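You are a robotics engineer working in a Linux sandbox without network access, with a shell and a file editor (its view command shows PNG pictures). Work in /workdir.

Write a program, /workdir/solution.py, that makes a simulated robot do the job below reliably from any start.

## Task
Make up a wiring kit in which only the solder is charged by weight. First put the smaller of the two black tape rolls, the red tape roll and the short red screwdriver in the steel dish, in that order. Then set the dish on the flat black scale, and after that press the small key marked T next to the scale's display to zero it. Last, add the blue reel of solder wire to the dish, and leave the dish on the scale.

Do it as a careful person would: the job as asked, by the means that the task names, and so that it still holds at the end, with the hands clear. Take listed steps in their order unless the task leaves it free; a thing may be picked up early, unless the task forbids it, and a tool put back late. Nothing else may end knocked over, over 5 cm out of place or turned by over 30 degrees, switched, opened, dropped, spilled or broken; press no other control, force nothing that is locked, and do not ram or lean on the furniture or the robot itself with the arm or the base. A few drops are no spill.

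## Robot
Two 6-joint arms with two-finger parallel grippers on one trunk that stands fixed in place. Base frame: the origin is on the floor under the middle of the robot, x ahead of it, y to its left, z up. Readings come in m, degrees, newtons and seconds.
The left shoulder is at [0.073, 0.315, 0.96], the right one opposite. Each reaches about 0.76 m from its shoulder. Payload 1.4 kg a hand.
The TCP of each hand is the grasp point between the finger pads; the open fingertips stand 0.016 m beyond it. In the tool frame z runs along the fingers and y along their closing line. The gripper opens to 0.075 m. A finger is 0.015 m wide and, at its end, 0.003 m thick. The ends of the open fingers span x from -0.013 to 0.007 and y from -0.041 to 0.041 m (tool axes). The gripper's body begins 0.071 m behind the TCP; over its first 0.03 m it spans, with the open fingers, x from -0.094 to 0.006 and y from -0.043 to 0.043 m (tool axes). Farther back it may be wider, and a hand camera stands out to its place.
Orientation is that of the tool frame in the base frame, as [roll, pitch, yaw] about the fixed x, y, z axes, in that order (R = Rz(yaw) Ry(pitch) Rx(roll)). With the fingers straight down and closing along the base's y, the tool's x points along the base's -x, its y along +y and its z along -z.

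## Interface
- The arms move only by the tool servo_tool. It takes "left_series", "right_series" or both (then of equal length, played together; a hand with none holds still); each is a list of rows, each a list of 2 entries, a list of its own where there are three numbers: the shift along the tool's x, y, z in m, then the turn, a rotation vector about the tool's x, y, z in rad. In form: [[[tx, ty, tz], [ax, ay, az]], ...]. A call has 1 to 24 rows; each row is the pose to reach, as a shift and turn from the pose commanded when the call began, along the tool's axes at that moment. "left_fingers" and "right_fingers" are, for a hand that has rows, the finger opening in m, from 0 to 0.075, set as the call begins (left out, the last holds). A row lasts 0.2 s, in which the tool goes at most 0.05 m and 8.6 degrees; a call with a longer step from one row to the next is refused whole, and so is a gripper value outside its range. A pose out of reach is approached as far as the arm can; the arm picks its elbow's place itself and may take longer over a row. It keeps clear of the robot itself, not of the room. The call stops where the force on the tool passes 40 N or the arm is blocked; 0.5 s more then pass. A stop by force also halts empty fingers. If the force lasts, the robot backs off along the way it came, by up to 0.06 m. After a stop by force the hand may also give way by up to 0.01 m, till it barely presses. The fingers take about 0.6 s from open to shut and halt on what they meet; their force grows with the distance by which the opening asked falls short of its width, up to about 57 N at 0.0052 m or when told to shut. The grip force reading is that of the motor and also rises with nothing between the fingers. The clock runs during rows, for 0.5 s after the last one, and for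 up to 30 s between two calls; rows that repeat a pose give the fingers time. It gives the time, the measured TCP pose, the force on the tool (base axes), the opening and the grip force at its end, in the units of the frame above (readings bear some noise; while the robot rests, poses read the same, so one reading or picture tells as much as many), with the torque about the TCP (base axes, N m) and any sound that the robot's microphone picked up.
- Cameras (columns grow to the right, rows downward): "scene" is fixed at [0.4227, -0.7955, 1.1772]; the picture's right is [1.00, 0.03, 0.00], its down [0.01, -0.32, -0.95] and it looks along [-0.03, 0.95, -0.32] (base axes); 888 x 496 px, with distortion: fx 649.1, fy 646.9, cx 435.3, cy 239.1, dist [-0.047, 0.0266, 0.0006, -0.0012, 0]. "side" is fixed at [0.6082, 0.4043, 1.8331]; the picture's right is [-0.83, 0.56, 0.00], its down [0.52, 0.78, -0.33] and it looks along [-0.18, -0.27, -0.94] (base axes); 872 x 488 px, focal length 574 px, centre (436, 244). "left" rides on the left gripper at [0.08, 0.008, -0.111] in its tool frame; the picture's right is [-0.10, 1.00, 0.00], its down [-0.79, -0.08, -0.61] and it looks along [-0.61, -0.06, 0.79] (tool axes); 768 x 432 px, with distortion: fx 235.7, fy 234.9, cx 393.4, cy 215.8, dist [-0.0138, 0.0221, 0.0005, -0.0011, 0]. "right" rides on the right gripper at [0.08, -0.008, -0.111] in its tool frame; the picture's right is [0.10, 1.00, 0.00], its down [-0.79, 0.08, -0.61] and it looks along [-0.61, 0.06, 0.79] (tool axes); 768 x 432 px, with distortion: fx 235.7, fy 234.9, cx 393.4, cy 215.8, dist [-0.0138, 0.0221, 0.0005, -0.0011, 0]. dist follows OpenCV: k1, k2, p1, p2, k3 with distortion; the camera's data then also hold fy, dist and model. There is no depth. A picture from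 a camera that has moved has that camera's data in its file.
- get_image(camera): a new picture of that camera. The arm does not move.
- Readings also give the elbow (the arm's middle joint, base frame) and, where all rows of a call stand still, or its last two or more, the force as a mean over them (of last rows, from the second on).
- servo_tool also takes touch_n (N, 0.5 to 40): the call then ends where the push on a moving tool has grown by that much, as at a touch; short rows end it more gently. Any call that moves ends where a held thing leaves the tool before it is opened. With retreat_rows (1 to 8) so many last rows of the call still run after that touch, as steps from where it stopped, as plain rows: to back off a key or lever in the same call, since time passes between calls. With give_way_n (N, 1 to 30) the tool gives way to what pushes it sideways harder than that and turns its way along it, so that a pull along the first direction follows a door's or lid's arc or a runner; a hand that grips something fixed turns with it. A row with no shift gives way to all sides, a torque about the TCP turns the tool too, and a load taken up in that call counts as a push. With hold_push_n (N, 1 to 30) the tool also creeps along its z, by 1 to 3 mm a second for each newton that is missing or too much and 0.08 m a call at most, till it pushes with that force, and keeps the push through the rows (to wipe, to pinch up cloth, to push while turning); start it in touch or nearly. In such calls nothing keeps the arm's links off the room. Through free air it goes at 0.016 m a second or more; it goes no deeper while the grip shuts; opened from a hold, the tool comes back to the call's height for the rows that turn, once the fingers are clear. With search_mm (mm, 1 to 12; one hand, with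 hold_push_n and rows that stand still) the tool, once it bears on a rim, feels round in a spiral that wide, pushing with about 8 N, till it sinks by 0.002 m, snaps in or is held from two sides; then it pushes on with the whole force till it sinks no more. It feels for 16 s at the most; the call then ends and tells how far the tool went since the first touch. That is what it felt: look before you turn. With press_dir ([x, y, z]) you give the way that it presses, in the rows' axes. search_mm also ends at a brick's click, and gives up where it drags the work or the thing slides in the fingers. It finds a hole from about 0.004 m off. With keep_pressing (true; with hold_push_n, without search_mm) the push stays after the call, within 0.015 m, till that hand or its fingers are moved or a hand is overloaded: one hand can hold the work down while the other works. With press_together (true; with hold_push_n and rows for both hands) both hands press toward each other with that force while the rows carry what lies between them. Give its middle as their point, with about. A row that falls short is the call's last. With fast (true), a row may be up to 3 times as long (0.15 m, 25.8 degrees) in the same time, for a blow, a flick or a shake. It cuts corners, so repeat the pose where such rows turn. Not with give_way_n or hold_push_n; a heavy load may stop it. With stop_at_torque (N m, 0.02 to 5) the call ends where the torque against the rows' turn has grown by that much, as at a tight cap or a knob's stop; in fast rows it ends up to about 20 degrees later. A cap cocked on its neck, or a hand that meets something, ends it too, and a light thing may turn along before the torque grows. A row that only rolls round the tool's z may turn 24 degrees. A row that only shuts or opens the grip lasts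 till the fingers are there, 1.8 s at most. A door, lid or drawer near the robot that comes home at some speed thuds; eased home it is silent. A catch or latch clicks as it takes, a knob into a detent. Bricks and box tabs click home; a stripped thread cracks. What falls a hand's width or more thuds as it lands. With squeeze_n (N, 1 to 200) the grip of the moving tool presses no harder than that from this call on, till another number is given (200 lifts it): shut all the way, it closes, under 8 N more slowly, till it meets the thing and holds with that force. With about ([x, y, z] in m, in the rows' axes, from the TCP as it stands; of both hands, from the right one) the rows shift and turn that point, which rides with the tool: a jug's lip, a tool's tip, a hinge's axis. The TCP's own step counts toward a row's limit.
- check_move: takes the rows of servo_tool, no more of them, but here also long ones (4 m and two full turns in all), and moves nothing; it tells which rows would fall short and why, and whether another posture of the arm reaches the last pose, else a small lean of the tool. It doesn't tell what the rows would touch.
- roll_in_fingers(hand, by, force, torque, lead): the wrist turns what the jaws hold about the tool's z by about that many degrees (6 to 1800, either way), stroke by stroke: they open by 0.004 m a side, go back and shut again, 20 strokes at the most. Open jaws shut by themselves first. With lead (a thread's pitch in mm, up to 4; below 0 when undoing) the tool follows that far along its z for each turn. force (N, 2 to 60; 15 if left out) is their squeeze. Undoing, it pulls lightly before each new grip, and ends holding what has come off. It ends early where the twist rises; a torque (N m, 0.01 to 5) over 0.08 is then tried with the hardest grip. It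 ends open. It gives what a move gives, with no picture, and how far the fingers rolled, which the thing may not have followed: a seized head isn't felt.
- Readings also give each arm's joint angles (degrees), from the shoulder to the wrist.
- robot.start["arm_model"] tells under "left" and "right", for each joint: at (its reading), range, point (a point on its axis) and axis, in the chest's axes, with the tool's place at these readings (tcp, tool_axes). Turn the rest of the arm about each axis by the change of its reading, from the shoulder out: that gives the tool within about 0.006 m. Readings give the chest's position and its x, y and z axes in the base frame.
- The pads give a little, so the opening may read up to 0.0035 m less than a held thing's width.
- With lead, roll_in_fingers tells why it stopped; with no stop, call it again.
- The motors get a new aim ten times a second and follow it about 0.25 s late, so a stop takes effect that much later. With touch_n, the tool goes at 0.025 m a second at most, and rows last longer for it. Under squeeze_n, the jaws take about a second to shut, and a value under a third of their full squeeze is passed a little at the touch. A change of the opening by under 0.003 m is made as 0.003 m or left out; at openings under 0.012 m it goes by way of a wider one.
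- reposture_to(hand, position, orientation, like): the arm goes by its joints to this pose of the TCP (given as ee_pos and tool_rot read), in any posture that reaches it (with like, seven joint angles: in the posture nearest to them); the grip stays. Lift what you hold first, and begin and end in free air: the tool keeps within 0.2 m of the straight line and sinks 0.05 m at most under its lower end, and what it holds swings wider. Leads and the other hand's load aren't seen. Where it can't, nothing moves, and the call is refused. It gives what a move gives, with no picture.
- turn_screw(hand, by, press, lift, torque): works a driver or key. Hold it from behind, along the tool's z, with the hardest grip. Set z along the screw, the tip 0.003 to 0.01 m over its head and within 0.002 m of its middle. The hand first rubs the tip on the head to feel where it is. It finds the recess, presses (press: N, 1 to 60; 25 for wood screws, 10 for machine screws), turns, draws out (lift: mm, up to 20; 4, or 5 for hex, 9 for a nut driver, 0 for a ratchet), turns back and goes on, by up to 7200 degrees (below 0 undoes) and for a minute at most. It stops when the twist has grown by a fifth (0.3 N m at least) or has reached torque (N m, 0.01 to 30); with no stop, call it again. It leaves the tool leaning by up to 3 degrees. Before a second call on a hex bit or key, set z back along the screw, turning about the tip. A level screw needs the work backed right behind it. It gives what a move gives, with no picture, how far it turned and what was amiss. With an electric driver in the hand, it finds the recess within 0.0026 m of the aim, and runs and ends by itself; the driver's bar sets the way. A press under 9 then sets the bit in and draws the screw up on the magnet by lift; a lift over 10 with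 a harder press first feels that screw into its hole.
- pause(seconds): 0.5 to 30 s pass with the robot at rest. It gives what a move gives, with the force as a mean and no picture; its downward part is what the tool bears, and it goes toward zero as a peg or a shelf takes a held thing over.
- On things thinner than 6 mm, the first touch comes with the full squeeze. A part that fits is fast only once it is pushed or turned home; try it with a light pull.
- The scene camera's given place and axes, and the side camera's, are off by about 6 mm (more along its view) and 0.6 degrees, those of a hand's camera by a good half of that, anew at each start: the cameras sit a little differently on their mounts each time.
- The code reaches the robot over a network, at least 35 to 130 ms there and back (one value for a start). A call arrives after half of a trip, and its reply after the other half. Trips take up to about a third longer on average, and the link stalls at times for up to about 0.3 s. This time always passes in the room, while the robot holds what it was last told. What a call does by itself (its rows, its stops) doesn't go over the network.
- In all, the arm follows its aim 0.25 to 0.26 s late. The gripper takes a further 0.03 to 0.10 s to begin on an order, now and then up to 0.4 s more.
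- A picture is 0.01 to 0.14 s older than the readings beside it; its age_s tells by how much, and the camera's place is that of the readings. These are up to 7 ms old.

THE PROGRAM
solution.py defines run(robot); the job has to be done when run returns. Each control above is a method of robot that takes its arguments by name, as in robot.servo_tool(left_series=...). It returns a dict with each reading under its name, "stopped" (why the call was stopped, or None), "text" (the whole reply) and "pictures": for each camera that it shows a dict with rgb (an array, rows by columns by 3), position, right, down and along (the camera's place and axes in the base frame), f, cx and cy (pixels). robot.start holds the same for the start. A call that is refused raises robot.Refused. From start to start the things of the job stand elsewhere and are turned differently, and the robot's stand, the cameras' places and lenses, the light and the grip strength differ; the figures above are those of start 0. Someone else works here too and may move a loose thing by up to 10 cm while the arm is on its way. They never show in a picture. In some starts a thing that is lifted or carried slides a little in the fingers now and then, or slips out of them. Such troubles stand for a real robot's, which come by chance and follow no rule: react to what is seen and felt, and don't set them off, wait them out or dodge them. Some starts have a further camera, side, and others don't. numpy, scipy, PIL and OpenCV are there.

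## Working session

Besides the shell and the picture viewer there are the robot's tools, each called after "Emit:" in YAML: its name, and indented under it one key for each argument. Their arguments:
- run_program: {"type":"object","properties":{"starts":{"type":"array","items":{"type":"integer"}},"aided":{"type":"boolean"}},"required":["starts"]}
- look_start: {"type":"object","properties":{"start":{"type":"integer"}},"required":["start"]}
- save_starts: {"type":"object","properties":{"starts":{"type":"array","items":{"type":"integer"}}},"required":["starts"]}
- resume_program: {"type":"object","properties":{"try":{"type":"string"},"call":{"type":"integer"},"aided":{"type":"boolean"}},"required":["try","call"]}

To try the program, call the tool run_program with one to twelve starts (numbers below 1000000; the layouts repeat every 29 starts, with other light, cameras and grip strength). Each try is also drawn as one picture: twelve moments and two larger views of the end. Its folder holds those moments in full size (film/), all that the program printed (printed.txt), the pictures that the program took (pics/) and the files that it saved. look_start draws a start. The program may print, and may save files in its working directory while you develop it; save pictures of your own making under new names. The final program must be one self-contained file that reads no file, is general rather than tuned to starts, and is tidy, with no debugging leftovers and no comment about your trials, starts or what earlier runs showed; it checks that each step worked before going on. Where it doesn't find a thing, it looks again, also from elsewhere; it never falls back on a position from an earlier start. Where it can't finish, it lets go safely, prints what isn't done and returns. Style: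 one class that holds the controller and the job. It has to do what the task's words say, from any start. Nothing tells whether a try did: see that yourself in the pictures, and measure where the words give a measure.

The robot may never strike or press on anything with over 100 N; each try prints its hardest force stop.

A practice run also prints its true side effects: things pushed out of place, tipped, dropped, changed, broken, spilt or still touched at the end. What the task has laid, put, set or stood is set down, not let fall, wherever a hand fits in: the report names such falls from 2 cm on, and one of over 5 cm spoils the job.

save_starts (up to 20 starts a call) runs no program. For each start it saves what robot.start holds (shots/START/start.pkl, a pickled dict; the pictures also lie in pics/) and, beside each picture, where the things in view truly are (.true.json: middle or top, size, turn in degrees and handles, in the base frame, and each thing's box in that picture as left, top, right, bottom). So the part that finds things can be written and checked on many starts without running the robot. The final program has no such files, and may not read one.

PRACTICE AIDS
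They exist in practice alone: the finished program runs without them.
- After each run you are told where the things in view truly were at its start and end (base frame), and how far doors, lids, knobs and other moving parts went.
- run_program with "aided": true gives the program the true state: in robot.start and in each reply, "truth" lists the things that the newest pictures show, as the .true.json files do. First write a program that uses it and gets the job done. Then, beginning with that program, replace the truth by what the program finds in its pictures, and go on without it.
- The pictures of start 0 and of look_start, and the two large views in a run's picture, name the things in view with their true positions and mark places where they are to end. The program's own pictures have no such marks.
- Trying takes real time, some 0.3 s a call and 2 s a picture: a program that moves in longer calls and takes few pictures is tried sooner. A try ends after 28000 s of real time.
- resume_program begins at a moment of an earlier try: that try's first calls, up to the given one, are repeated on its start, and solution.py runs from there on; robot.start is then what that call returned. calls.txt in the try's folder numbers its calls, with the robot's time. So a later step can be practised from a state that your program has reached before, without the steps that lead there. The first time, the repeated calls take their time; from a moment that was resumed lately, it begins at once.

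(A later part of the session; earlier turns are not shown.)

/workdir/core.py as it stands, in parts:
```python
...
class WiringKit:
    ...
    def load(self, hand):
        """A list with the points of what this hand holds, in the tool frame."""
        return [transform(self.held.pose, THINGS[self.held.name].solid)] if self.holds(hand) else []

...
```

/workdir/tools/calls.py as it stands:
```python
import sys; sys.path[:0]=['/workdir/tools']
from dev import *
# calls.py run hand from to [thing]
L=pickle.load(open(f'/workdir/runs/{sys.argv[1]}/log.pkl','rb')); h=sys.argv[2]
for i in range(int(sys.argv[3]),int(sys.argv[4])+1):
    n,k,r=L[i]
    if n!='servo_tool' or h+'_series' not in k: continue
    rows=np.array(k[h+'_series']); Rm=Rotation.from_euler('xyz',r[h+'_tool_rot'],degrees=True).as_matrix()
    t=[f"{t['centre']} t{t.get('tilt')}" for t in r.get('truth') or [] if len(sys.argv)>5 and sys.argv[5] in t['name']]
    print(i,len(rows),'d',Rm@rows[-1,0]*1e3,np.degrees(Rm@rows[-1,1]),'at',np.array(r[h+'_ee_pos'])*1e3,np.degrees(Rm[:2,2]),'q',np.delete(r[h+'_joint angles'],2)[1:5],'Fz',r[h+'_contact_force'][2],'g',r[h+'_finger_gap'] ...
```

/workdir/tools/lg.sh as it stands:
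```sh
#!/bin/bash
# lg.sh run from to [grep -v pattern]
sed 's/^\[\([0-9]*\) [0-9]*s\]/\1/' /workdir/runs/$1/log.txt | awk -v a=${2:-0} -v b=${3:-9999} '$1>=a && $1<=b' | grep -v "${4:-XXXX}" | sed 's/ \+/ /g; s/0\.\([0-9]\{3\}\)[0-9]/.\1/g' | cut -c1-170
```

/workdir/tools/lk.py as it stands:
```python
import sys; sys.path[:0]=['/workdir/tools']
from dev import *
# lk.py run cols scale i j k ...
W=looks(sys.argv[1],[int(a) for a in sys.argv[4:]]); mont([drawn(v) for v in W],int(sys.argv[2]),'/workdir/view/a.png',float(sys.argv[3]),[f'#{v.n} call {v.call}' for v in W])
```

Emit:
run_program:
  starts: [0,19,3,1]
  aided: true

```text
start 0: the program ran to its end; ended at 614 s after 334 calls; force stops 0; side effects: soldering iron was pushed out of place; handle rest was pushed out of place; solder reel is still touched; parts dish doesn't lie flat; picture: runs/014_start0/film.png
truly, at the start (base frame, m): insulating tape middle [0.543, 0.308, 0.786], turned -90.0 degrees; steel parts dish middle [0.424, 0.327, 0.783], turned -92.0 degrees; insulating tape middle [0.552, 0.295, 0.768], turned -90.0 degrees; short screwdriver middle [0.732, 0.303, 0.77], turned -99.0 degrees; kitchen scale middle [0.462, -0.168, 0.769], turned 115.0 degrees; kitchen scale tare button middle [0.517, -0.082, 0.779], slid to -0.0 (shut 0.0, open 0.002); solder reel middle [0.458, 0.009, 0.783], turned -106.0 degrees; handle rest middle [0.439, 0.13, 0.808], turned -152.0 degrees; guitar string middle [0.501, 0.509, 0.767]; guitar string middle [0.502, 0.577, 0.777]; soldering iron middle [0.559, 0.195, 0.837], turned 28.0 degrees; slip-joint pliers handle middle [0.545, 0.146, 0.768], turned to 0.0 degrees (shut 0.0, open 28.0); guitar string middle [0.543, 0.591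, 0.776]; guitar string middle [0.488, 0.753, 0.815]; slip-joint pliers middle [0.555, 0.172, 0.768], turned -155.0 degrees; guitar string middle [0.491, 0.757, 0.813]
truly, at the end (base frame, m): insulating tape middle [0.463, -0.308, 0.785], turned 117.0 degrees; steel parts dish middle [0.469, -0.27, 0.796], turned -125.0 degrees; insulating tape middle [0.502, -0.276, 0.789], turned 160.0 degrees; short screwdriver middle [0.172, -0.03, 0.056], turned -172.0 degrees; kitchen scale middle [0.462, -0.168, 0.769], turned 115.0 degrees; kitchen scale tare button middle [0.517, -0.082, 0.779], slid to -0.0 (shut 0.0, open 0.002); solder reel middle [0.237, -0.479, 0.96], turned -23.0 degrees; guitar string middle [0.501, 0.509, 0.767]; guitar string middle [0.502, 0.577, 0.777]; guitar string middle [0.543, 0.591, 0.776]; guitar neck middle [0.579, 0.56, 0.781], turned -33.0 degrees; guitar string middle [0.488, 0.753, 0.815]; guitar string middle [0.491, 0.757, 0.813]; long-nose pliers middle [0.618, 0.364, 0.766], turned -174.0 degrees; long-nose pliers handle middle [0.598, 0.348, 0.766], turned to -0.0 degrees (shut 0.0, open 28.0); handle rest middle [0.454, 0.128, 0.808], turned 171.0 degrees
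truly, parts that move: kitchen scale tare button slides from 0 (shut) to 2 (open) mm: -0 at the start, -0 to 2 on the way, -0 at the end; slip-joint pliers handle turns from 0 (shut) to 28 (open) degrees: 0 at the start, 0 to 0 on the way, 0 at the end; long-nose pliers handle turns from 0 (shut) to 28 (open) degrees: -0 at the start, -0 to -0 on the way, -0 at the end; sixth tuner key turns from 0 (shut) to 360 (open) degrees: -0 at the start, -0 to -0 on the way, -0 at the end; fifth tuner key turns from 0 (shut) to 360 (open) degrees: -0 at the start, -0 to -0 on the way, -0 at the end
Mishap: the left arm was stopped: stopped in row 1 (left hand): the held thing left the tool; the commanded pose is now the measured one
Mishap: the fingers meet something on the way to the reel
Mishap: the right arm was stopped: stopped in row 3 (right hand): the held thing left the tool; the commanded pose is now the measured one
Mishap: the reel meets something on its way down
Mishap: the reel meets something on its way down
Mishap: the reel meets something on its way down
Mishap: the reel meets something on its way down
Mishap: the reel meets something on its way down
Mishap: the reel meets something on its way down
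Mishap: the reel meets something on its way down
Mishap: the reel meets something on its way down
Not done: add the solder reel to the dish

start 19: the program ran to its end; ended at 441 s after 238 calls; force stops 0; side effects: none; picture: runs/014_start19/film.png
truly, at the start (base frame, m): insulating tape middle [0.543, 0.308, 0.786], turned -90.0 degrees; steel parts dish middle [0.424, 0.327, 0.783], turned -92.0 degrees; insulating tape middle [0.552, 0.295, 0.768], turned -90.0 degrees; short screwdriver middle [0.732, 0.303, 0.77], turned -99.0 degrees; kitchen scale middle [0.497, -0.173, 0.769], turned -13.0 degrees; kitchen scale tare button middle [0.532, -0.269, 0.779], slid to -0.0 (shut 0.0, open 0.002); solder reel middle [0.421, 0.031, 0.783], turned 155.0 degrees; handle rest middle [0.439, 0.13, 0.808], turned -152.0 degrees; guitar string middle [0.501, 0.509, 0.767]; guitar string middle [0.502, 0.577, 0.777]; soldering iron middle [0.559, 0.195, 0.837], turned 28.0 degrees; guitar string middle [0.543, 0.591, 0.776]; guitar string middle [0.488, 0.753, 0.815]; guitar neck middle [0.579, 0.56, 0.781], turned -33.0 degrees; slip-joint pliers handle middle [0.545, 0.146, 0.768], turned to 0.0 degrees (shut 0.0, open 28.0); guitar string middle [0.491, 0.757, 0.813]
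truly, at the end (base frame, m): insulating tape middle [0.533, -0.173, 0.801], turned -150.0 degrees; steel parts dish middle [0.502, -0.152, 0.799], turned -115.0 degrees; insulating tape middle [0.512, -0.122, 0.8], turned -135.0 degrees; short screwdriver middle [0.499, -0.192, 0.807], turned -89.0 degrees; kitchen scale middle [0.497, -0.173, 0.769], turned -13.0 degrees; kitchen scale tare button middle [0.532, -0.269, 0.779], slid to -0.0 (shut 0.0, open 0.002); solder reel middle [0.459, -0.148, 0.823], turned -148.0 degrees; guitar string middle [0.501, 0.509, 0.767]; guitar string middle [0.502, 0.577, 0.777]; guitar string middle [0.543, 0.591, 0.776]; guitar neck middle [0.579, 0.56, 0.781], turned -33.0 degrees; long-nose pliers middle [0.618, 0.364, 0.766], turned -173.0 degrees; soldering iron middle [0.565, 0.197, 0.836], turned 29.0 degrees; long-nose pliers handle middle [0.599, 0.348, 0.766], turned to -0.0 degrees (shut 0.0, open 28.0); handle rest middle [0.439, 0.13, 0.808], turned -152.0 degrees; large screwdriver middle [0.691, 0.448, 0.773], turned -65.0 degrees
truly, parts that move: kitchen scale tare button slides from 0 (shut) to 2 (open) mm: -0 at the start, -0 to 2 on the way, -0 at the end; slip-joint pliers handle turns from 0 (shut) to 28 (open) degrees: 0 at the start, 0 to 0 on the way, 0 at the end; long-nose pliers handle turns from 0 (shut) to 28 (open) degrees: -0 at the start, -0 to -0 on the way, -0 at the end; sixth tuner key turns from 0 (shut) to 360 (open) degrees: -0 at the start, -0 to -0 on the way, -0 at the end; fifth tuner key turns from 0 (shut) to 360 (open) degrees: -0 at the start, -0 to -0 on the way, -0 at the end
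The wiring kit is made up.

start 3: the program ran to its end; ended at 430 s after 249 calls; force stops 0; side effects: none; picture: runs/014_start3/film.png
truly, at the start (base frame, m): insulating tape middle [0.493, 0.208, 0.786], turned -90.0 degrees; steel parts dish middle [0.374, 0.227, 0.783], turned -92.0 degrees; insulating tape middle [0.502, 0.195, 0.768], turned -90.0 degrees; short screwdriver middle [0.682, 0.203, 0.77], turned -99.0 degrees; kitchen scale middle [0.412, -0.305, 0.769], turned 126.0 degrees; kitchen scale tare button middle [0.45, -0.21, 0.779], slid to -0.0 (shut 0.0, open 0.002); solder reel middle [0.36, -0.08, 0.783], turned 74.0 degrees; handle rest middle [0.389, 0.03, 0.808], turned -152.0 degrees; string offcut middle [0.414, 0.488, 0.763]; guitar string middle [0.452, 0.477, 0.777]; soldering iron middle [0.509, 0.095, 0.837], turned 28.0 degrees; guitar string middle [0.438, 0.653, 0.815]; guitar string middle [0.451, 0.409, 0.767]; guitar string middle [0.441, 0.657, 0.813]; guitar string middle [0.433, 0.666, 0.814]; guitar string middle [0.493, 0.491, 0.776]
truly, at the end (base frame, m): insulating tape middle [0.408, 0.217, 0.785], turned -52.0 degrees; steel parts dish middle [0.377, 0.227, 0.783], turned -94.0 degrees; insulating tape middle [0.376, 0.257, 0.785], turned -123.0 degrees; short screwdriver middle [0.384, 0.19, 0.793], turned -100.0 degrees; kitchen scale middle [0.412, -0.305, 0.769], turned 126.0 degrees; kitchen scale tare button middle [0.45, -0.21, 0.779], slid to -0.0 (shut 0.0, open 0.002); solder reel middle [0.36, -0.08, 0.783], turned 74.0 degrees; guitar string middle [0.452, 0.477, 0.777]; guitar string middle [0.451, 0.409, 0.767]; guitar string middle [0.438, 0.653, 0.815]; guitar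 string middle [0.441, 0.657, 0.813]; guitar string middle [0.433, 0.666, 0.814]; guitar string middle [0.493, 0.491, 0.776]; guitar neck middle [0.529, 0.46, 0.781], turned -33.0 degrees; sixth tuner key middle [0.609, 0.35, 0.795], turned to -0.0 degrees (shut 0.0, open 360.0); long-nose pliers middle [0.568, 0.264, 0.766], turned -174.0 degrees
truly, parts that move: kitchen scale tare button slides from 0 (shut) to 2 (open) mm: -0 at the start, -0 to -0 on the way, -0 at the end; sixth tuner key turns from 0 (shut) to 360 (open) degrees: -0 at the start, -0 to -0 on the way, -0 at the end; fifth tuner key turns from 0 (shut) to 360 (open) degrees: -0 at the start, -0 to -0 on the way, -0 at the end; long-nose pliers handle turns from 0 (shut) to 28 (open) degrees: -0 at the start, -0 to -0 on the way, -0 at the end; fourth tuner key turns from 0 (shut) to 360 (open) degrees: -0 at the start, -0 to -0 on the way, -0 at the end; third tuner key turns from 0 (shut) to 360 (open) degrees: -0 at the start, -0 to -0 on the way, -0 at the end; second tuner key turns from 0 (shut) to 360 (open) degrees: -0 at the start, -0 to -0 on the way, -0 at the end; slip-joint pliers handle turns from 0 (shut) to 28 (open) degrees: 0 at the start, 0 to 0 on the way, 0 at the end
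Mishap: the fingers meet something on the way to the dish
Mishap: the fingers meet something on the way to the dish
Mishap: the fingers meet something on the way to the dish
Mishap: the fingers meet something on the way to the dish
Mishap: the fingers meet something on the way to the dish
Mishap: the fingers meet something on the way to the dish
Mishap: the fingers meet something on the way to the dish
Mishap: the fingers meet something on the way to the dish
Mishap: the fingers meet something on the way to the dish
Mishap: the fingers meet something on the way to the dish
Not done: set the dish on the scale; zero the scale; add the solder reel to the dish

start 1: the program ran to its end; ended at 524 s after 286 calls; force stops 0; side effects: none; picture: runs/014_start1/film.png
truly, at the start (base frame, m): insulating tape middle [0.543, 0.308, 0.786], turned -90.0 degrees; steel parts dish middle [0.424, 0.327, 0.783], turned -92.0 degrees; insulating tape middle [0.552, 0.295, 0.768], turned -90.0 degrees; short screwdriver middle [0.732, 0.303, 0.77], turned -99.0 degrees; kitchen scale middle [0.476, -0.188, 0.769], turned 97.0 degrees; kitchen scale tare button middle [0.554, -0.123, 0.779], slid to -0.0 (shut 0.0, open 0.002); solder reel middle [0.434, 0.008, 0.783], turned 18.0 degrees; handle rest middle [0.439, 0.13, 0.808], turned -152.0 degrees; soldering iron middle [0.559, 0.195, 0.837], turned 28.0 degrees; guitar string middle [0.501, 0.509, 0.767]; guitar string middle [0.502, 0.577, 0.777]; slip-joint pliers handle middle [0.545, 0.146, 0.768], turned to 0.0 degrees (shut 0.0, open 28.0); guitar string middle [0.543, 0.591, 0.776]; slip-joint pliers middle [0.555, 0.172, 0.768], turned -155.0 degrees; guitar string middle [0.488, 0.753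, 0.815]; guitar string middle [0.491, 0.757, 0.813]
truly, at the end (base frame, m): insulating tape middle [0.474, -0.22, 0.801], turned -168.0 degrees; steel parts dish middle [0.453, -0.191, 0.799], turned -130.0 degrees; insulating tape middle [0.468, -0.165, 0.8], turned -152.0 degrees; short screwdriver middle [0.473, -0.207, 0.82], turned 177.0 degrees; kitchen scale middle [0.476, -0.188, 0.769], turned 97.0 degrees; kitchen scale tare button middle [0.554, -0.123, 0.779], slid to -0.0 (shut 0.0, open 0.002); solder reel middle [0.429, -0.203, 0.815], turned 18.0 degrees; guitar string middle [0.501, 0.509, 0.767]; guitar string middle [0.502, 0.577, 0.777]; guitar neck middle [0.579, 0.56, 0.781], turned -33.0 degrees; guitar string middle [0.488, 0.753, 0.815]; long-nose pliers middle [0.618, 0.364, 0.766], turned -174.0 degrees; soldering iron middle [0.566, 0.197, 0.836], turned 29.0 degrees; long-nose pliers handle middle [0.599, 0.348, 0.766], turned to -0.0 degrees (shut 0.0, open 28.0); handle rest middle [0.439, 0.13, 0.808], turned -152.0 degrees
truly, parts that move: kitchen scale tare button slides from 0 (shut) to 2 (open) mm: -0 at the start, -0 to 2 on the way, -0 at the end; slip-joint pliers handle turns from 0 (shut) to 28 (open) degrees: 0 at the start, 0 to 0 on the way, 0 at the end; long-nose pliers handle turns from 0 (shut) to 28 (open) degrees: -0 at the start, -0 to -0 on the way, -0 at the end; sixth tuner key turns from 0 (shut) to 360 (open) degrees: -0 at the start, -0 to -0 on the way, -0 at the end; fifth tuner key turns from 0 (shut) to 360 (open) degrees: -0 at the start, -0 to -0 on the way, -0 at the end; third tuner key turns from 0 (shut) to 360 (open) degrees: -0 at the start, -0 to -0 on the way, -0 at the end; second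 tuner key turns from 0 (shut) to 360 (open) degrees: -0 at the start, -0 to -0 on the way, -0 at the end
Mishap: the display does not show zero
The wiring kit is made up.
```

```bash
cd /workdir; tools/lg.sh 014_start0 45 250 'settle\|fingers\|>approach\|>pick\|confirm.*True\|travel' | cut -c1-130 | head -120
```

```text
45 search black tape [.533,.309,.788 y0 t0,0] 0.82 views 19
45 search red tape [.541,.296,.768 y0 t0,0] 0.58 views 19
45 search screwdriver [.691,.302,.766 y9 t0,0] 0.77 views 19
45 search reel [.450,.015,.782 y0 t0,0] 0.91 views 19
45 search dish [.413,.328,.799 y0 t0,0] 0.74 views 19
45 search scale [.532,-.128,.773 y115 t0,0] 0.79 views 19
45 refine dish [.413,.326,.799 y-0 t1,-2] 0.77 shift [ 0.2 -1.3 0. ]
45 black tape [.533,.309,.788 y0 t0,0]
45 red tape [.541,.296,.768 y0 t0,0]
45 screwdriver [.691,.302,.766 y9 t0,0]
45 reel [.450,.015,.782 y0 t0,0]
45 dish [.413,.326,.799 y-0 t1,-2]
45 scale [.532,-.128,.773 y115 t0,0]
45 take_stock -> bench .754
45 >put_in_dish black tape
45 plan_grasp black tape -> left (.530,.307,.790 h40 lean8 tilt0) .066 
49 look left -> #0 s9 q3=60 res=[-1.8 0.3 0.2 0.1 0.1 0. ]
49 refine black tape [.533,.310,.788 y0 t0,0] 0.93 shift [-0.2 0.4 0. ]
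53 lower left (.530,.307,.790 h40 lean8 tilt0) -> .000 
57 plan_release <(36, 4, 4)> -> left (.446,.319,.789 h-0 lean8 tilt0) .055 
60 look left -> #1 s4 q3=93 res=[-0.7 -1.4 0.1 -0.1 0.1 -0.1]
60 refine dish [.413,.326,.799 y-0 t1,-2] 0.77 shift [ 0.1 -0.5 0. ]
60 >set_down left (.446,.318,.789 h-0 lean8 tilt0) .055
65 lower left (.446,.318,.787 h-0 lean8 tilt0) -> .000 
69 >inspect_dish left <1>
69 >find left dish
71 look left -> #2 s32 q3=92 res=[ 0.2 -1.9 -0.9 -0.1 0. -0.1]
71 search dish [.414,.326,.799 y0 t0,0] 0.67 views 1
73 look left -> #3 s20 q3=97 res=[-1.1 -0.3 -0.1 0.1 0. 0. ]
73 search dish [.413,.328,.799 y0 t0,0] 0.71 views 2
73 find left dish -> <2> [.413,.328,.799 y-0 t1,-2]
73 search black tape [.447,.318,.789 y0 t0,0] 0.83 views 2
73 >put_in_dish red tape
73 plan_grasp red tape -> left (.542,.293,.773 h110 lean8 tilt-0) .075 
77 look left -> #4 s3 q3=61 res=[ 0.2 -2.2 -0.6 -0.1 -0. -0.1]
77 refine red tape [.541,.300,.768 y0 t0,0] 0.82 shift [-0.3 3.7 0. ]
90 lower left (.542,.296,.773 h110 lean8 tilt-0) -> .000 
94 plan_release <(36, 4, 4)> -> left (.408,.357,.791 h100 lean8 tilt-1) .067 
97 look left -> #5 s3 q3=106 res=[ 0.8 -1.2 -0.2 -0.1 0. -0.2]
97 refine dish [.414,.328,.799 y-0 t1,-2] 0.83 shift [1.5 0.5 0. ]
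97 >set_down left (.409,.357,.791 h100 lean8 tilt-1) .067
108 lower left (.409,.357,.789 h100 lean8 tilt-1) -> .001 
112 >inspect_dish left <1>
112 >find left dish
114 look left -> #6 s18 q3=105 res=[-0.4 0.4 0.5 0.1 -0. 0.2]
114 search dish [.413,.327,.799 y0 t0,0] 0.72 views 1
116 look left -> #7 s35 q3=92 res=[ 0.2 0.7 0. -0. 0. 0.1]
116 search dish [.413,.327,.799 y0 t0,0] 0.70 views 2
116 find left dish -> <2> [.413,.327,.799 y-0 t1,-2]
116 search black tape [.447,.319,.789 y0 t0,0] 0.62 views 2
116 search red tape [.408,.359,.789 y0 t0,0] 0.80 views 2
116 >put_in_dish screwdriver
116 plan_grasp screwdriver -> left (.688,.303,.773 h4 lean39 tilt5) .047 
126 look left -> #8 s7 q3=46 res=[-1. 0.7 -1. -0.1 0.1 0.1]
126 refine screwdriver [.691,.303,.766 y9 t0,0] 0.52 shift [-0.3 1.4 0. ]
131 lower left (.688,.304,.773 h4 lean39 tilt5) -> .005 
135 plan_release <(6, 4, 4)> -> left (.408,.360,.804 h-51 lean40 tilt5) .036 
139 look left -> #9 s2 q3=113 res=[-0.4 1.1 -1.7 0.1 0.1 0.1]
139 refine dish [.412,.327,.799 y-0 t1,-2] 0.60 shift [-0.7 -0.2 0. ]
139 >set_down left (.408,.360,.804 h-51 lean40 tilt5) .036
145 lower left (.408,.360,.802 h-51 lean40 tilt5) -> .006 
149 >inspect_dish left <1>
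149 >find left dish
151 look left -> #10 s23 q3=119 res=[-0.4 -0.5 0.6 -0.1 -0.1 -0. ]
151 search dish [.413,.328,.799 y0 t0,0] 0.67 views 1
153 look left -> #11 s31 q3=94 res=[ 0.4 -2.2 0.2 -0.1 -0. -0.1]
153 search dish [.413,.327,.799 y0 t0,0] 0.69 views 2
153 find left dish -> <2> [.413,.327,.799 y-0 t1,-2]
153 search black tape [.446,.319,.789 y0 t0,0] 0.81 views 2
153 search red tape [.407,.359,.789 y0 t0,0] 0.46 views 2
153 search screwdriver [.417,.352,.800 y-48 t0,0] 0.82 views 2
153 >move_dish 
153 plan_pinch -> left (.344,.326,.794 h89 lean2 tilt19) .024 
157 look left -> #12 s6 q3=142 res=[-0.7 -0.3 1.5 0.3 0.4 -0.2]
157 refine dish [.414,.327,.799 y-0 t1,-2] 0.66 shift [0.9 0. 0. ]
161 lower left (.345,.326,.794 h89 lean2 tilt19) -> .000 
163 pick RAISED the left arm was stopped: stopped in row 1 (left hand): the held thing left the tool; the commanded pose is now th
163 move_dish RAISED the left arm was stopped: stopped in row 1 (left hand): the held thing left the tool; the commanded pose is n
163 PRINT Mishap: the left arm was stopped: stopped in row 1 (left hand): the held thing left the tool; the commanded pose is now 
163 >recover 
165 >move_dish 
165 plan_pinch -> left (.345,.326,.794 h89 lean2 tilt19) .024 
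169 look left -> #13 s4 q3=143 res=[-1.2 0.9 0.8 0.3 0.3 -0. ]
169 refine dish [.412,.331,.799 y-0 t1,-2] 0.67 shift [-2.1 3.8 0. ]
172 lower left (.343,.328,.794 h89 lean2 tilt19) -> .001 
176 plan_release <(6, 36, 4, 4)> scale -> left (.394,-.123,.811 h49 lean2 tilt19) .017 
180 look left -> #14 s8 q3=71 res=[-2.8 0.3 -0.6 0.1 0.2 -0. ]
180 refine ? [.531,-.128,.773 y115 t0,0] 0.42 shift [-0.5 0.1 0. ]
180 confirm scale -> False 
180 >find left scale
182 look left -> #15 s26 q3=49 res=[-2.5 -0.4 -1.8 0. 0.3 -0.1]
182 search scale [.532,-.128,.773 y115 t0,0] 0.77 views 1
184 look left -> #16 s21 q3=44 res=[-1.7 1.3 -1. 0.1 0.2 0. ]
184 search scale [.532,-.128,.773 y115 t0,0] 0.84 views 2
184 find left scale -> <2> [.532,-.128,.773 y115 t0,0]
184 plan_release <(6, 36, 4, 4)> scale -> left (.393,-.123,.811 h49 lean2 tilt19) .014 
187 look left -> #17 s10 q3=70 res=[-2.8 0.5 -1. 0.1 0.2 -0. ]
187 refine ? [.532,-.131,.773 y115 t0,0] 0.44 shift [-0.1 -2.7 0. ]
187 confirm scale -> False 
187 >set_down left (.393,-.123,.811 h49 lean2 tilt19) .024
192 lower left (.393,-.123,.809 h49 lean2 tilt19) -> .005 
196 >inspect_dish left <3>
196 >find left dish
200 look left -> #18 s2 q3=52 res=[-0.3 -0.2 0.4 -0. 0. 0. ]
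200 search dish [.453,-.168,.816 y0 t0,0] 0.73 views 1
203 look left -> #19 s9 q3=63 res=[-2.9 -1. -1.6 0.1 0.2 -0.3]
203 search dish [.453,-.168,.816 y0 t0,0] 0.73 views 2
203 find left dish -> <2> [.453,-.168,.816 y-40 t-1,-2]
203 search black tape [.468,-.204,.806 y0 t0,0] 0.86 views 2
203 search red tape [.467,-.143,.805 y0 t0,0] 0.75 views 2
203 search screwdriver [.457,-.156,.816 y-132 t0,0] 0.68 views 2
203 >zero_scale 
203 plan_press -> right (.508,-.078,.792 h135 lean0 tilt0) 0 
210 look right -> #20 s3 q3=56 res=[-2. 2.6 1.8 0.2 0.1 0. ]
210 refine scale [.531,-.128,.773 y115 t0,0] 0.92 shift [-0.7 0.1 0. ]
221 lower right (.507,-.078,.796 h135 lean0 tilt0) -> .001 
225 >find right scale
227 look right -> #21 s26 q3=70 res=[-2.8 2. -0.7 0.1 0. 0.3]
227 search scale [.532,-.128,.773 y115 t0,0] 0.77 views 1
230 look right -> #22 s21 q3=54 res=[-2.3 1.3 -0.1 0.1 0.1 0.2]
```

View /workdir/runs/014_start0/film.png

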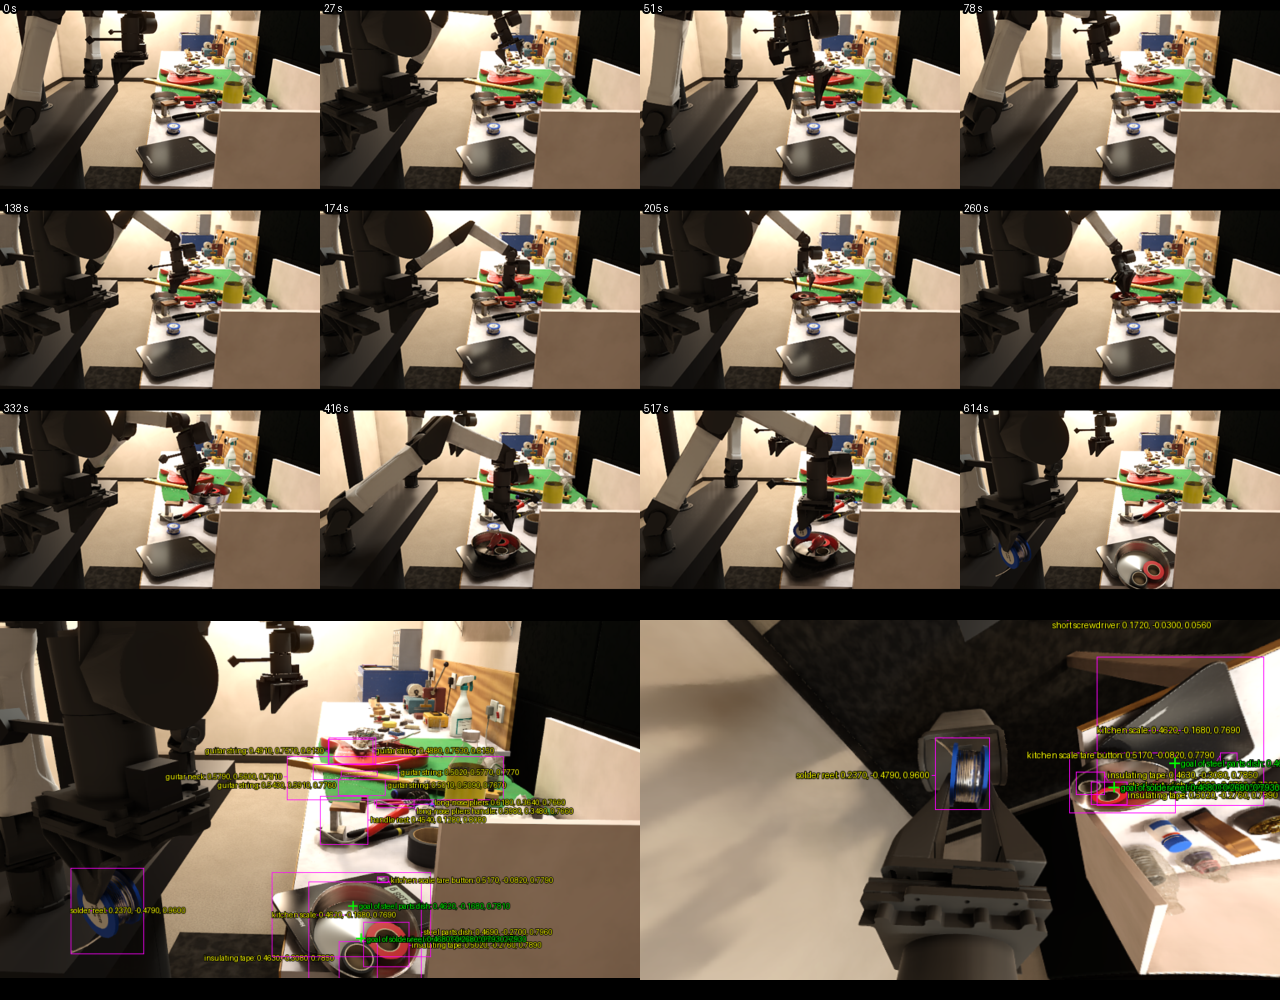

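```bash
cd /workdir; cat > tools/mv.py <<'E'
import sys,pickle,numpy as np
# mv.py run [min mm] [name filter]: calls at which things moved
L=pickle.load(open(f'/workdir/runs/{sys.argv[1]}/log.pkl','rb')); last={}; th=float(sys.argv[2]) if len(sys.argv)>2 else 4
for i,(n,k,r) in enumerate(L):
    for t in r.get('truth') or []:
        nm=t['name']
        if nm=='insulating tape': nm='black' if max(t['size'][:2])<0.05 else 'red'
        if 'string' in nm or 'pliers handle' in nm or 'button' in nm: continue
        if len(sys.argv)>3:
            if not any(w in nm for w in sys.argv[3].split(',')): continue
        elif nm in('black','red','short screwdriver','solder reel','steel parts dish'): continue
        c=np.array(t['centre'])*1e3
        if nm in last and np.linalg.norm(c-last[nm][1])>th: print(f'{last[nm][2]}->{i}',nm,(c-last[nm][1]).round(),c.round(),'tilt',t.get('tilt')); last[nm]=[i,c,i]
        last.setdefault(nm,[i,c,i])[2]=i
E
python3 tools/mv.py 014_start0 3 | head -20; tools/lg.sh 014_start0 174 180 XXX; tools/lg.sh 014_start0 230 275 '>approach\|>pick\|confirm.*True' | cut -c1-130 | head -60; python3 tools/calls.py 014_start0 left 160 179 dish
```

```text
22->25 lid [ -22. -311. -164.] [ 692. -159.  824.] tilt 0
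33->33 lid [ 22. 311. 164.] [714. 152. 988.] tilt 0
33->34 lid [ -22. -311. -164.] [ 692. -159.  824.] tilt 0
34->34 lid [ 22. 311. 164.] [714. 152. 988.] tilt 0
34->35 lid [ -22. -311. -164.] [ 692. -159.  824.] tilt 0
35->35 lid [ 22. 311. 164.] [714. 152. 988.] tilt 0
35->36 lid [ -22. -311. -164.] [ 692. -159.  824.] tilt 0
36->36 lid [ 22. 311. 164.] [714. 152. 988.] tilt 0
36->37 lid [ -22. -311. -164.] [ 692. -159.  824.] tilt 0
37->37 lid [ 22. 311. 164.] [714. 152. 988.] tilt 0
37->38 lid [ -22. -311. -164.] [ 692. -159.  824.] tilt 0
39->40 lid [ 22. 311. 164.] [714. 152. 988.] tilt 0
43->44 lid [ -22. -311. -164.] [ 692. -159.  824.] tilt 0
66->67 soldering iron [ 3.  1. -1.] [562. 196. 836.] tilt 8
108->109 soldering iron [3. 1. 0.] [565. 197. 836.] tilt 8
126->126 screwdriver bit [6. 3. 0.] [750. 254. 771.] tilt 0
126->127 screwdriver bit [-6. -3.  0.] [744. 251. 771.] tilt 0
127->127 screwdriver bit [6. 3. 0.] [750. 254. 771.] tilt 0
127->128 screwdriver bit [-6. -3.  0.] [744. 251. 771.] tilt 0
128->128 screwdriver bit [6. 3. 0.] [750. 254. 771.] tilt 0
174 fingers left .004 -> gap .004 8.7
175 fingers left 0 -> gap .004 8.1
176 >approach scale 
176 plan_release <(6, 36, 4, 4)> scale -> left (.394,-.123,.811 h49 lean2 tilt19) .017 
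178 travel left (.394,-.123,.856 h49 lean2 tilt19) -> n=2 off=[1. 1.5 7.4]
179 settle left (.394,-.123,.856 h49 lean2 tilt19) .003 -> [-0.3 -1.5 0.5] n=1 lag=[ 11.4 -19.4 22.2] F=[1.3, -2.5, -2.6]
180 look left -> #14 s8 q3=71 res=[-2.8 0.3 -0.6 0.1 0.2 -0. ]
180 refine ? [.531,-.128,.773 y115 t0,0] 0.42 shift [-0.5 0.1 0. ]
180 confirm scale -> False 
180 >find left scale
230 look right -> #22 s21 q3=54 res=[-2.3 1.3 -0.1 0.1 0.1 0.2]
230 search scale [.531,-.128,.773 y115 t0,0] 0.85 views 2
230 find right scale -> <2> [.531,-.128,.773 y115 t0,0]
230 refine scale [.532,-.128,.773 y115 t0,0] 0.77 shift [ 0.4 -0.1 0. ]
230 refine scale [.532,-.128,.773 y115 t0,0] 0.88 shift [ 0. -0. 0.]
230 >put_in_dish reel
230 plan_grasp reel -> right (.448,.017,.774 h-50 lean8 tilt-0) .072 
231 travel right (.448,.017,.819 h-50 lean8 tilt-0) -> n=1 off=[-0.2 0. 1.6]
232 fingers right .072 -> gap .074 0.0
232 settle right (.448,.017,.819 h-50 lean8 tilt-0) .003 -> [ 0.1 -0.1 -1.8] n=0 lag=[ 0.1 -0.1 -1.8] F=[-6.3, -5.2, -0.1]
233 look right -> #23 s19 q3=49 res=[-1. -1.4 -1. 0. 0. -0.1]
233 refine reel [.450,.013,.782 y0 t0,0] 0.92 shift [-0.3 -1.3 0. ]
235 settle right (.448,.016,.802 h-50 lean8 tilt-0) .002 -> [-0.5 -0.6 -0.3] n=2 lag=[ -0.5 0.8 -17.2] F=[0.7, -1.9, 6.3]
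236 settle right (.448,.016,.786 h-50 lean8 tilt-0) .002 -> [ -0.2 -0.9 -15.5] n=1 lag=[ -0.8 -0.1 -32.7] F=[-1.6, -2.0, 11.4]
236 settle right (.448,.016,.774 h-50 lean8 tilt-0) -> [ -0.2 -0.9 -27.5] n=0 lag=[ -0.8 -0.1 -32.7] F=[-1.6, -2.0, 11.4]
236 lower right (.448,.016,.774 h-50 lean8 tilt-0) -> .027 
236 pick RAISED the fingers meet something on the way to the reel
236 put_in_dish RAISED the fingers meet something on the way to the reel
236 PRINT Mishap: the fingers meet something on the way to the reel
236 >recover 
237 fingers right .084 -> gap .074 0.0
238 >put_in_dish reel
238 plan_grasp reel -> right (.448,.016,.774 h-50 lean8 tilt-0) .072 
239 travel right (.448,.016,.819 h-50 lean8 tilt-0) -> n=1 off=[1.5 3.1 1.7]
240 fingers right .072 -> gap .074 0.0
240 settle right (.448,.016,.819 h-50 lean8 tilt-0) .003 -> [-1.4 -2.2 -1.1] n=0 lag=[-1.5 -2.3 -1.1] F=[1.6, 1.9, 0.8]
241 look right -> #24 s13 q3=47 res=[-1.3 -0.4 -0.8 0. 0.1 -0.1]
241 refine reel [.449,.022,.782 y0 t0,0] 0.91 shift [-1.2 8. 0. ]
241 confirm reel -> False 
241 >find right reel
242 travel right (.510,-.005,.894 h-51 lean0 tilt-25) -> n=1 off=[-3.3 1. -8.3]
243 look right -> #25 s13 q3=73 res=[-2.5 0.2 -1.4 -0. 0.3 0.2]
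243 search reel [.452,.025,.782 y0 t0,0] 0.94 views 1
244 travel right (.472,.045,.894 h-50 lean30 tilt-21) -> n=1 off=[-2.9 -0.6 -9.3]
245 look right -> #26 s7 q3=74 res=[-2.4 0. -1. 0.1 0.1 -0.2]
245 search reel [.452,.025,.782 y0 t0,0] 0.95 views 2
245 find right reel -> <2> [.452,.025,.782 y0 t0,0]
245 plan_grasp reel -> right (.451,.027,.774 h-70 lean0 tilt0) .072 
246 travel right (.451,.027,.819 h-70 lean0 tilt0) -> n=1 off=[-2. 1.3 2.9]
247 fingers right .072 -> gap .074 0.0
248 settle right (.451,.027,.819 h-70 lean0 tilt0) .003 -> [-0.1 -0.3 1.1] n=1 lag=[ 1.8 -1.6 -2. ] F=[-12.1, -7.2, -0.3]
249 look right -> #27 s2 q3=52 res=[-1.1 0.3 -0.4 0.1 0. -0.1]
249 refine reel [.453,.023,.782 y0 t0,0] 0.93 shift [ 0.7 -1.7 0. ]
252 settle right (.452,.026,.802 h-70 lean0 tilt0) .002 -> [1.2 1.5 0. ] n=3 lag=[ 3.3 -0.3 -5.4] F=[6.9, 5.0, 2.0]
254 settle right (.452,.026,.786 h-70 lean0 tilt0) .002 -> [-1.3 -1.3 1.1] n=2 lag=[-0.8 -4.5 -7. ] F=[-2.6, -1.8, 1.4]
255 settle right (.452,.026,.774 h-70 lean0 tilt0) -> [ 1.2 1.1 -0.5] n=1 lag=[ 0.4 -3.4 -7.4] F=[4.2, 2.0, 3.1]
255 lower right (.452,.026,.774 h-70 lean0 tilt0) -> .000 
256 fingers right .055 -> gap .055 0.0
257 fingers right .051 -> gap .051 21.8
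258 fingers right 0 -> gap .051 52.3
259 plan_release <(36, 4, 4)> -> right (.414,-.155,.807 h-10 lean0 tilt1) .063 
261 travel right (.414,-.155,.852 h-10 lean0 tilt1) -> n=2 off=[-2. 1.5 0.2]
261 settle right (.414,-.155,.852 h-10 lean0 tilt1) .003 -> [ 2. -1.5 -0.2] n=0 lag=[ 2.2 -1. 2.4] F=[-7.0, -2.2, -1.6]
262 look right -> #28 s6 q3=85 res=[-1.7 0.3 0. 0. 0.1 0.1]
262 refine dish [.448,-.174,.816 y-40 t-1,-2] 0.67 shift [-5.3 -5.8 0. ]
262 confirm dish -> False 
262 >find right dish
263 travel right (.393,-.028,.894 h18 lean0 tilt1) -> n=1 off=[-1. 0.9 1.2]
264 look right -> #29 s16 q3=56 res=[ 0.4 -0.1 0. -0. -0. -0.1]
264 search dish [.449,-.174,.816 y0 t0,0] 0.73 views 1
160 2 d [  1.4   0.4 -14.4] [ 0.1 -0.4 -0.2] at [357.1 330.5 810.3] [21.2  3.8] q [  5.6 145.9   6.4  88.2] Fz 2.2 g 0.0243 [0.424, 0.327, 0.783] t2  
161 2 d [ -1.5  -1.6 -13.7] [-0.3  0.4 -0. ] at [355.2 328.8 796.7] [20.8  3.5] q [  8.6 146.9   2.9  88. ] Fz 2.9 g 0.0243 [0.424, 0.327, 0.783] t2  
162 1 d [0. 0. 0.] [0. 0. 0.] at [355.1 329.2 796.2] [20.8  3.4] q [  8.8 146.9   2.8  87.8] Fz 1.3 g 0.0085 [0.424, 0.327, 0.783] t2  
163 1 d [0. 0. 0.] [0. 0. 0.] at [352.6 328.3 794.6] [20.3  3.2] q [  8.9 147.    3.1  87.8] Fz 0.6 g 0.0043 [0.422, 0.33, 0.783] t3 stopped in row 1 (left hand): the held thing left the tool; the commanded pose is now the measured one 
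164 1 d [0. 0. 0.] [0. 0. 0.] at [352.6 328.2 794.6] [20.3  3.2] q [  8.9 147.    3.1  87.8] Fz -0.4 g 0.0144 [0.423, 0.33, 0.783] t2  
165 8 d [ 0.2 -0.  50.4] [-0.  0. -0.] at [349.9 326.5 840.6] [19.8  3. ] q [ -0.8 142.7  17.8  87.8] Fz -2.8 g 0.0144 [0.423, 0.33, 0.783] t2  
166 2 d [ 3.2  0.6 -3.2] [ 0.2 -0.6  0.4] at [358.2 330.4 847.2] [21.2  3.7] q [ -1.  141.6  17.4  88. ] Fz 2.2 g 0.0144 [0.423, 0.33, 0.783] t2  
167 1 d [0. 0. 0.] [0. 0. 0.] at [357.6 330.  845.9] [21.2  3.6] q [ -0.9 141.8  17.2  88. ] Fz 1.7 g 0.0244 [0.423, 0.33, 0.783] t2  
168 1 d [-2.1 -1.3 -4.1] [-0.2  0.3  0.2] at [354.4 329.3 840.7] [20.9  3.5] q [ -0.6 142.9  16.2  87.9] Fz 2.3 g 0.0244 [0.423, 0.33, 0.783] t2  
170 2 d [  0.1   0.9 -15.3] [ 0.1  0.1 -0.3] at [354.9 329.4 825.1] [20.7  3.5] q [  2.5 144.4  11.7  87.9] Fz 1.9 g 0.0244 [0.423, 0.33, 0.783] t2  
171 2 d [ -0.2   0.9 -15.8] [ 0.1 -0.1 -0.2] at [355.5 330.1 808.7] [21.1  3.5] q [  5.9 146.1   6.3  87.9] Fz 3.4 g 0.0244 [0.423, 0.33, 0.783] t2  
172 2 d [ -0.8   0.2 -11.5] [-0.1  0.3  0.2] at [354.5 329.5 798.5] [20.9  3.5] q [  8.1 147.    3.3  87.9] Fz 4.0 g 0.0244 [0.423, 0.33, 0.783] t2  
173 1 d [0. 0. 0.] [0. 0. 0.] at [354.5 329.6 798.6] [20.9  3.5] q [  8.1 147.    3.3  87.9] Fz 2.7 g 0.0087 [0.423, 0.33, 0.783] t2  
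174 1 d [0. 0. 0.] [0. 0. 0.] at [353.4 329.3 797.3] [20.6  3.4] q [  8.3 147.    3.4  87.9] Fz 1.5 g 0.0045 [0.423, 0.331, 0.783] t2  
175 1 d [0. 0. 0.] [0. 0. 0.] at [353.1 329.2 797.1] [20.5  3.4] q [  8.3 147.1   3.4  87.9] Fz 1.4 g 0.0045 [0.423, 0.331, 0.783] t2  
176 13 d [21.2  1.8 67.2] [-0.1 -5.2 -0.4] at [350.2 326.3 843.5] [19.8  2.4] q [ -1.1 142.2  18.6  87.1] Fz -5.8 g 0.0053 [0.418, 0.331, 0.82] t6  
177 22 d [ -45.4 -231.7   45.4] [ -3.9   0.8 -18.6] at [376.1 115.  889.7] [21.1 -3. ] q [  5.4 123.5  30.3  96.8] Fz -3.6 g 0.0051 [0.443, 0.109, 0.866] t5  
178 22 d [ -70.3 -235.3  -31. ] [ -1.4   0.2 -20.8] at [ 400.6 -132.9  871.5] [ 18.6 -12.2] q [44.8 70.8 42.2 96.1] Fz -3.1 g 0.0025 [0.457, -0.168, 0.848] t3  
179 1 d [-1.5 -0.8 -7.4] [ 0.6  0.3 -0.1] at [ 400.  -132.9  863.5] [ 18.1 -11.8] q [45.8 70.7 42.1 96. ] Fz -2.6 g 0.0025 [0.457, -0.167, 0.838] t3  
```

```bash
cd /workdir; tools/lg.sh 014_start0 264 300 '>approach\|>pick\|confirm.*True\|travel\|RAISED' | cut -c1-130 | head -36; python3 tools/mv.py 014_start0 5 reel,rest,iron | head -30;  python3 tools/lk.py 014_start0 3 0.66 23 24 25 26 27 28 29 30 31 
```

```text
264 look right -> #29 s16 q3=56 res=[ 0.4 -0.1 0. -0. -0. -0.1]
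264 search dish [.449,-.174,.816 y0 t0,0] 0.73 views 1
267 look right -> #30 s7 q3=111 res=[-1.5 0.1 0.7 -0. 0. 0.1]
267 search dish [.449,-.174,.816 y0 t0,0] 0.74 views 2
267 find right dish -> <2> [.449,-.174,.816 y-40 t-1,-2]
267 plan_release <(36, 4, 4)> -> right (.411,-.160,.807 h-10 lean0 tilt1) .061 
270 settle right (.411,-.160,.852 h-10 lean0 tilt1) .003 -> [ 0.1 -1. 0.7] n=1 lag=[-1. -3.9 -1.1] F=[-0.3, -1.5, 0.4]
271 look right -> #31 s5 q3=86 res=[-1.8 0.4 0.1 0. 0.1 0.2]
271 refine dish [.450,-.175,.816 y-40 t-1,-2] 0.69 shift [ 0.4 -1.1 0. ]
271 >set_down right (.411,-.161,.807 h-10 lean0 tilt1) .061
272 PRINT Mishap: the right arm was stopped: stopped in row 3 (right hand): the held thing left the tool; the commanded pose is no
272 >recover 
273 >put_in_dish reel
273 plan_release <(36, 4, 4)> -> right (.411,-.161,.807 h-10 lean0 tilt1) .037 
277 settle right (.411,-.161,.852 h-10 lean0 tilt1) .003 -> [ 0.8 -0.5 -1.1] n=3 lag=[ 0.2 -3. 11.3] F=[-4.3, -0.2, -1.4]
278 look right -> #32 s9 q3=86 res=[-1.3 0.1 -0.2 0.1 0.1 0.1]
278 refine dish [.450,-.175,.816 y-40 t-1,-2] 0.72 shift [ 0.3 -0.5 0. ]
278 >set_down right (.411,-.162,.807 h-10 lean0 tilt1) .037
282 settle right (.411,-.162,.833 h-10 lean0 tilt1) .002 -> [ 1.3 -0.1 -5.9] n=4 lag=[ 2.7 -2.6 -19.6] F=[-3.6, -0.8, 10.5]
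282 settle right (.411,-.162,.817 h-10 lean0 tilt1) .002 -> [ 1.3 -0.1 -21.9] n=0 lag=[ 2.7 -2.6 -19.6] F=[-3.6, -0.8, 10.5]
282 settle right (.411,-.162,.805 h-10 lean0 tilt1) -> [ 1.3 -0.1 -33.9] n=0 lag=[ 2.7 -2.6 -19.6] F=[-3.6, -0.8, 10.5]
282 lower right (.411,-.162,.805 h-10 lean0 tilt1) -> .033 
282 PRINT Mishap: the reel meets something on its way down
282 >recover 
283 >put_in_dish reel
283 plan_release <(36, 4, 4)> -> right (.411,-.162,.807 h-10 lean0 tilt1) .037 
284 settle right (.411,-.162,.852 h-10 lean0 tilt1) .003 -> [-1.7 -2.5 2.8] n=0 lag=[-1.5 -2.1 5.3] F=[-1.8, -1.0, 0.5]
285 look right -> #33 s5 q3=87 res=[-1.7 -0.4 0.5 0. 0.1 0.1]
285 refine dish [.449,-.175,.816 y-40 t-1,-2] 0.70 shift [-0.6 -0.4 0. ]
285 >set_down right (.411,-.162,.807 h-10 lean0 tilt1) .037
288 settle right (.411,-.162,.833 h-10 lean0 tilt1) .002 -> [ 2.1 0.3 -6.2] n=3 lag=[ 0.7 -4.6 -19.6] F=[-3.1, -0.2, 10.6]
288 settle right (.411,-.162,.817 h-10 lean0 tilt1) .002 -> [ 2.1 0.3 -22.2] n=0 lag=[ 0.7 -4.6 -19.6] F=[-3.1, -0.2, 10.6]
288 settle right (.411,-.162,.805 h-10 lean0 tilt1) -> [ 2.1 0.3 -34.2] n=0 lag=[ 0.7 -4.6 -19.6] F=[-3.1, -0.2, 10.6]
288 lower right (.411,-.162,.805 h-10 lean0 tilt1) -> .034 
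288 PRINT Mishap: the reel meets something on its way down
288 >recover 
92->93 soldering iron [ 5.  1. -1.] [564. 196. 836.] tilt 8
175->176 soldering iron [ 4.  3. -1.] [568. 199. 835.] tilt 8
176->177 handle rest [21. -3.  0.] [460. 127. 808.] tilt 9
176->177 soldering iron [ 21. -12.  -3.] [589. 187. 832.] tilt 13
177->178 handle rest [-6.  1.  0.] [454. 128. 808.] tilt 0
177->178 soldering iron [-11.  -8. -27.] [578. 179. 805.] tilt 59
177->204 iron stand [-8. -6. -3.] [636. 249. 804.] tilt 17
234->235 solder reel [2. 8. 8.] [460.  17. 791.] tilt 34
236->237 solder reel [-1.  2. -8.] [459.  19. 783.] tilt 0
252->253 solder reel [5. 5. 8.] [464.  24. 791.] tilt 36
254->255 solder reel [-6. -6.  0.] [458.  18. 791.] tilt 55
255->256 solder reel [-9. -4.  0.] [449.  14. 791.] tilt 59
258->259 solder reel [-2. -2. 35.] [447.  12. 826.] tilt 57
259->260 solder reel [-36. -96.  52.] [411. -84. 878.] tilt 57
260->261 solder reel [  8. -81.  -9.] [ 419. -165.  869.] tilt 57
262->263 solder reel [-14. 128.  42.] [405. -37. 911.] tilt 59
264->265 solder reel [-40. -58.   4.] [365. -95. 915.] tilt 59
265->266 solder reel [-46. -58. -10.] [ 319. -153.  905.] tilt 59
267->268 solder reel [45. -7. -8.] [ 364. -160.  897.] tilt 59
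268->269 solder reel [ 55.  -8. -24.] [ 419. -168.  873.] tilt 60
269->270 solder reel [-2. -3. -5.] [ 417. -171.  868.] tilt 60
271->272 solder reel [  2.  -9. -45.] [ 419. -180.  823.] tilt 84
272->273 solder reel [-1.  0. 33.] [ 418. -180.  856.] tilt 86
273->274 solder reel [  2.   5. -28.] [ 420. -175.  828.] tilt 88
276->277 solder reel [-3. -1.  4.] [ 417. -176.  832.] tilt 87
278->279 solder reel [ 2.  1. -7.] [ 419. -175.  825.] tilt 88
279->280 solder reel [-3. -1. -5.] [ 416. -176.  820.] tilt 88
282->283 solder reel [-3. -1. 32.] [ 413. -177.  852.] tilt 87
283->284 solder reel [  6.   3. -23.] [ 419. -174.  829.] tilt 88
286->287 solder reel [-5. -1. -9.] [ 414. -175.  820.] tilt 88
```

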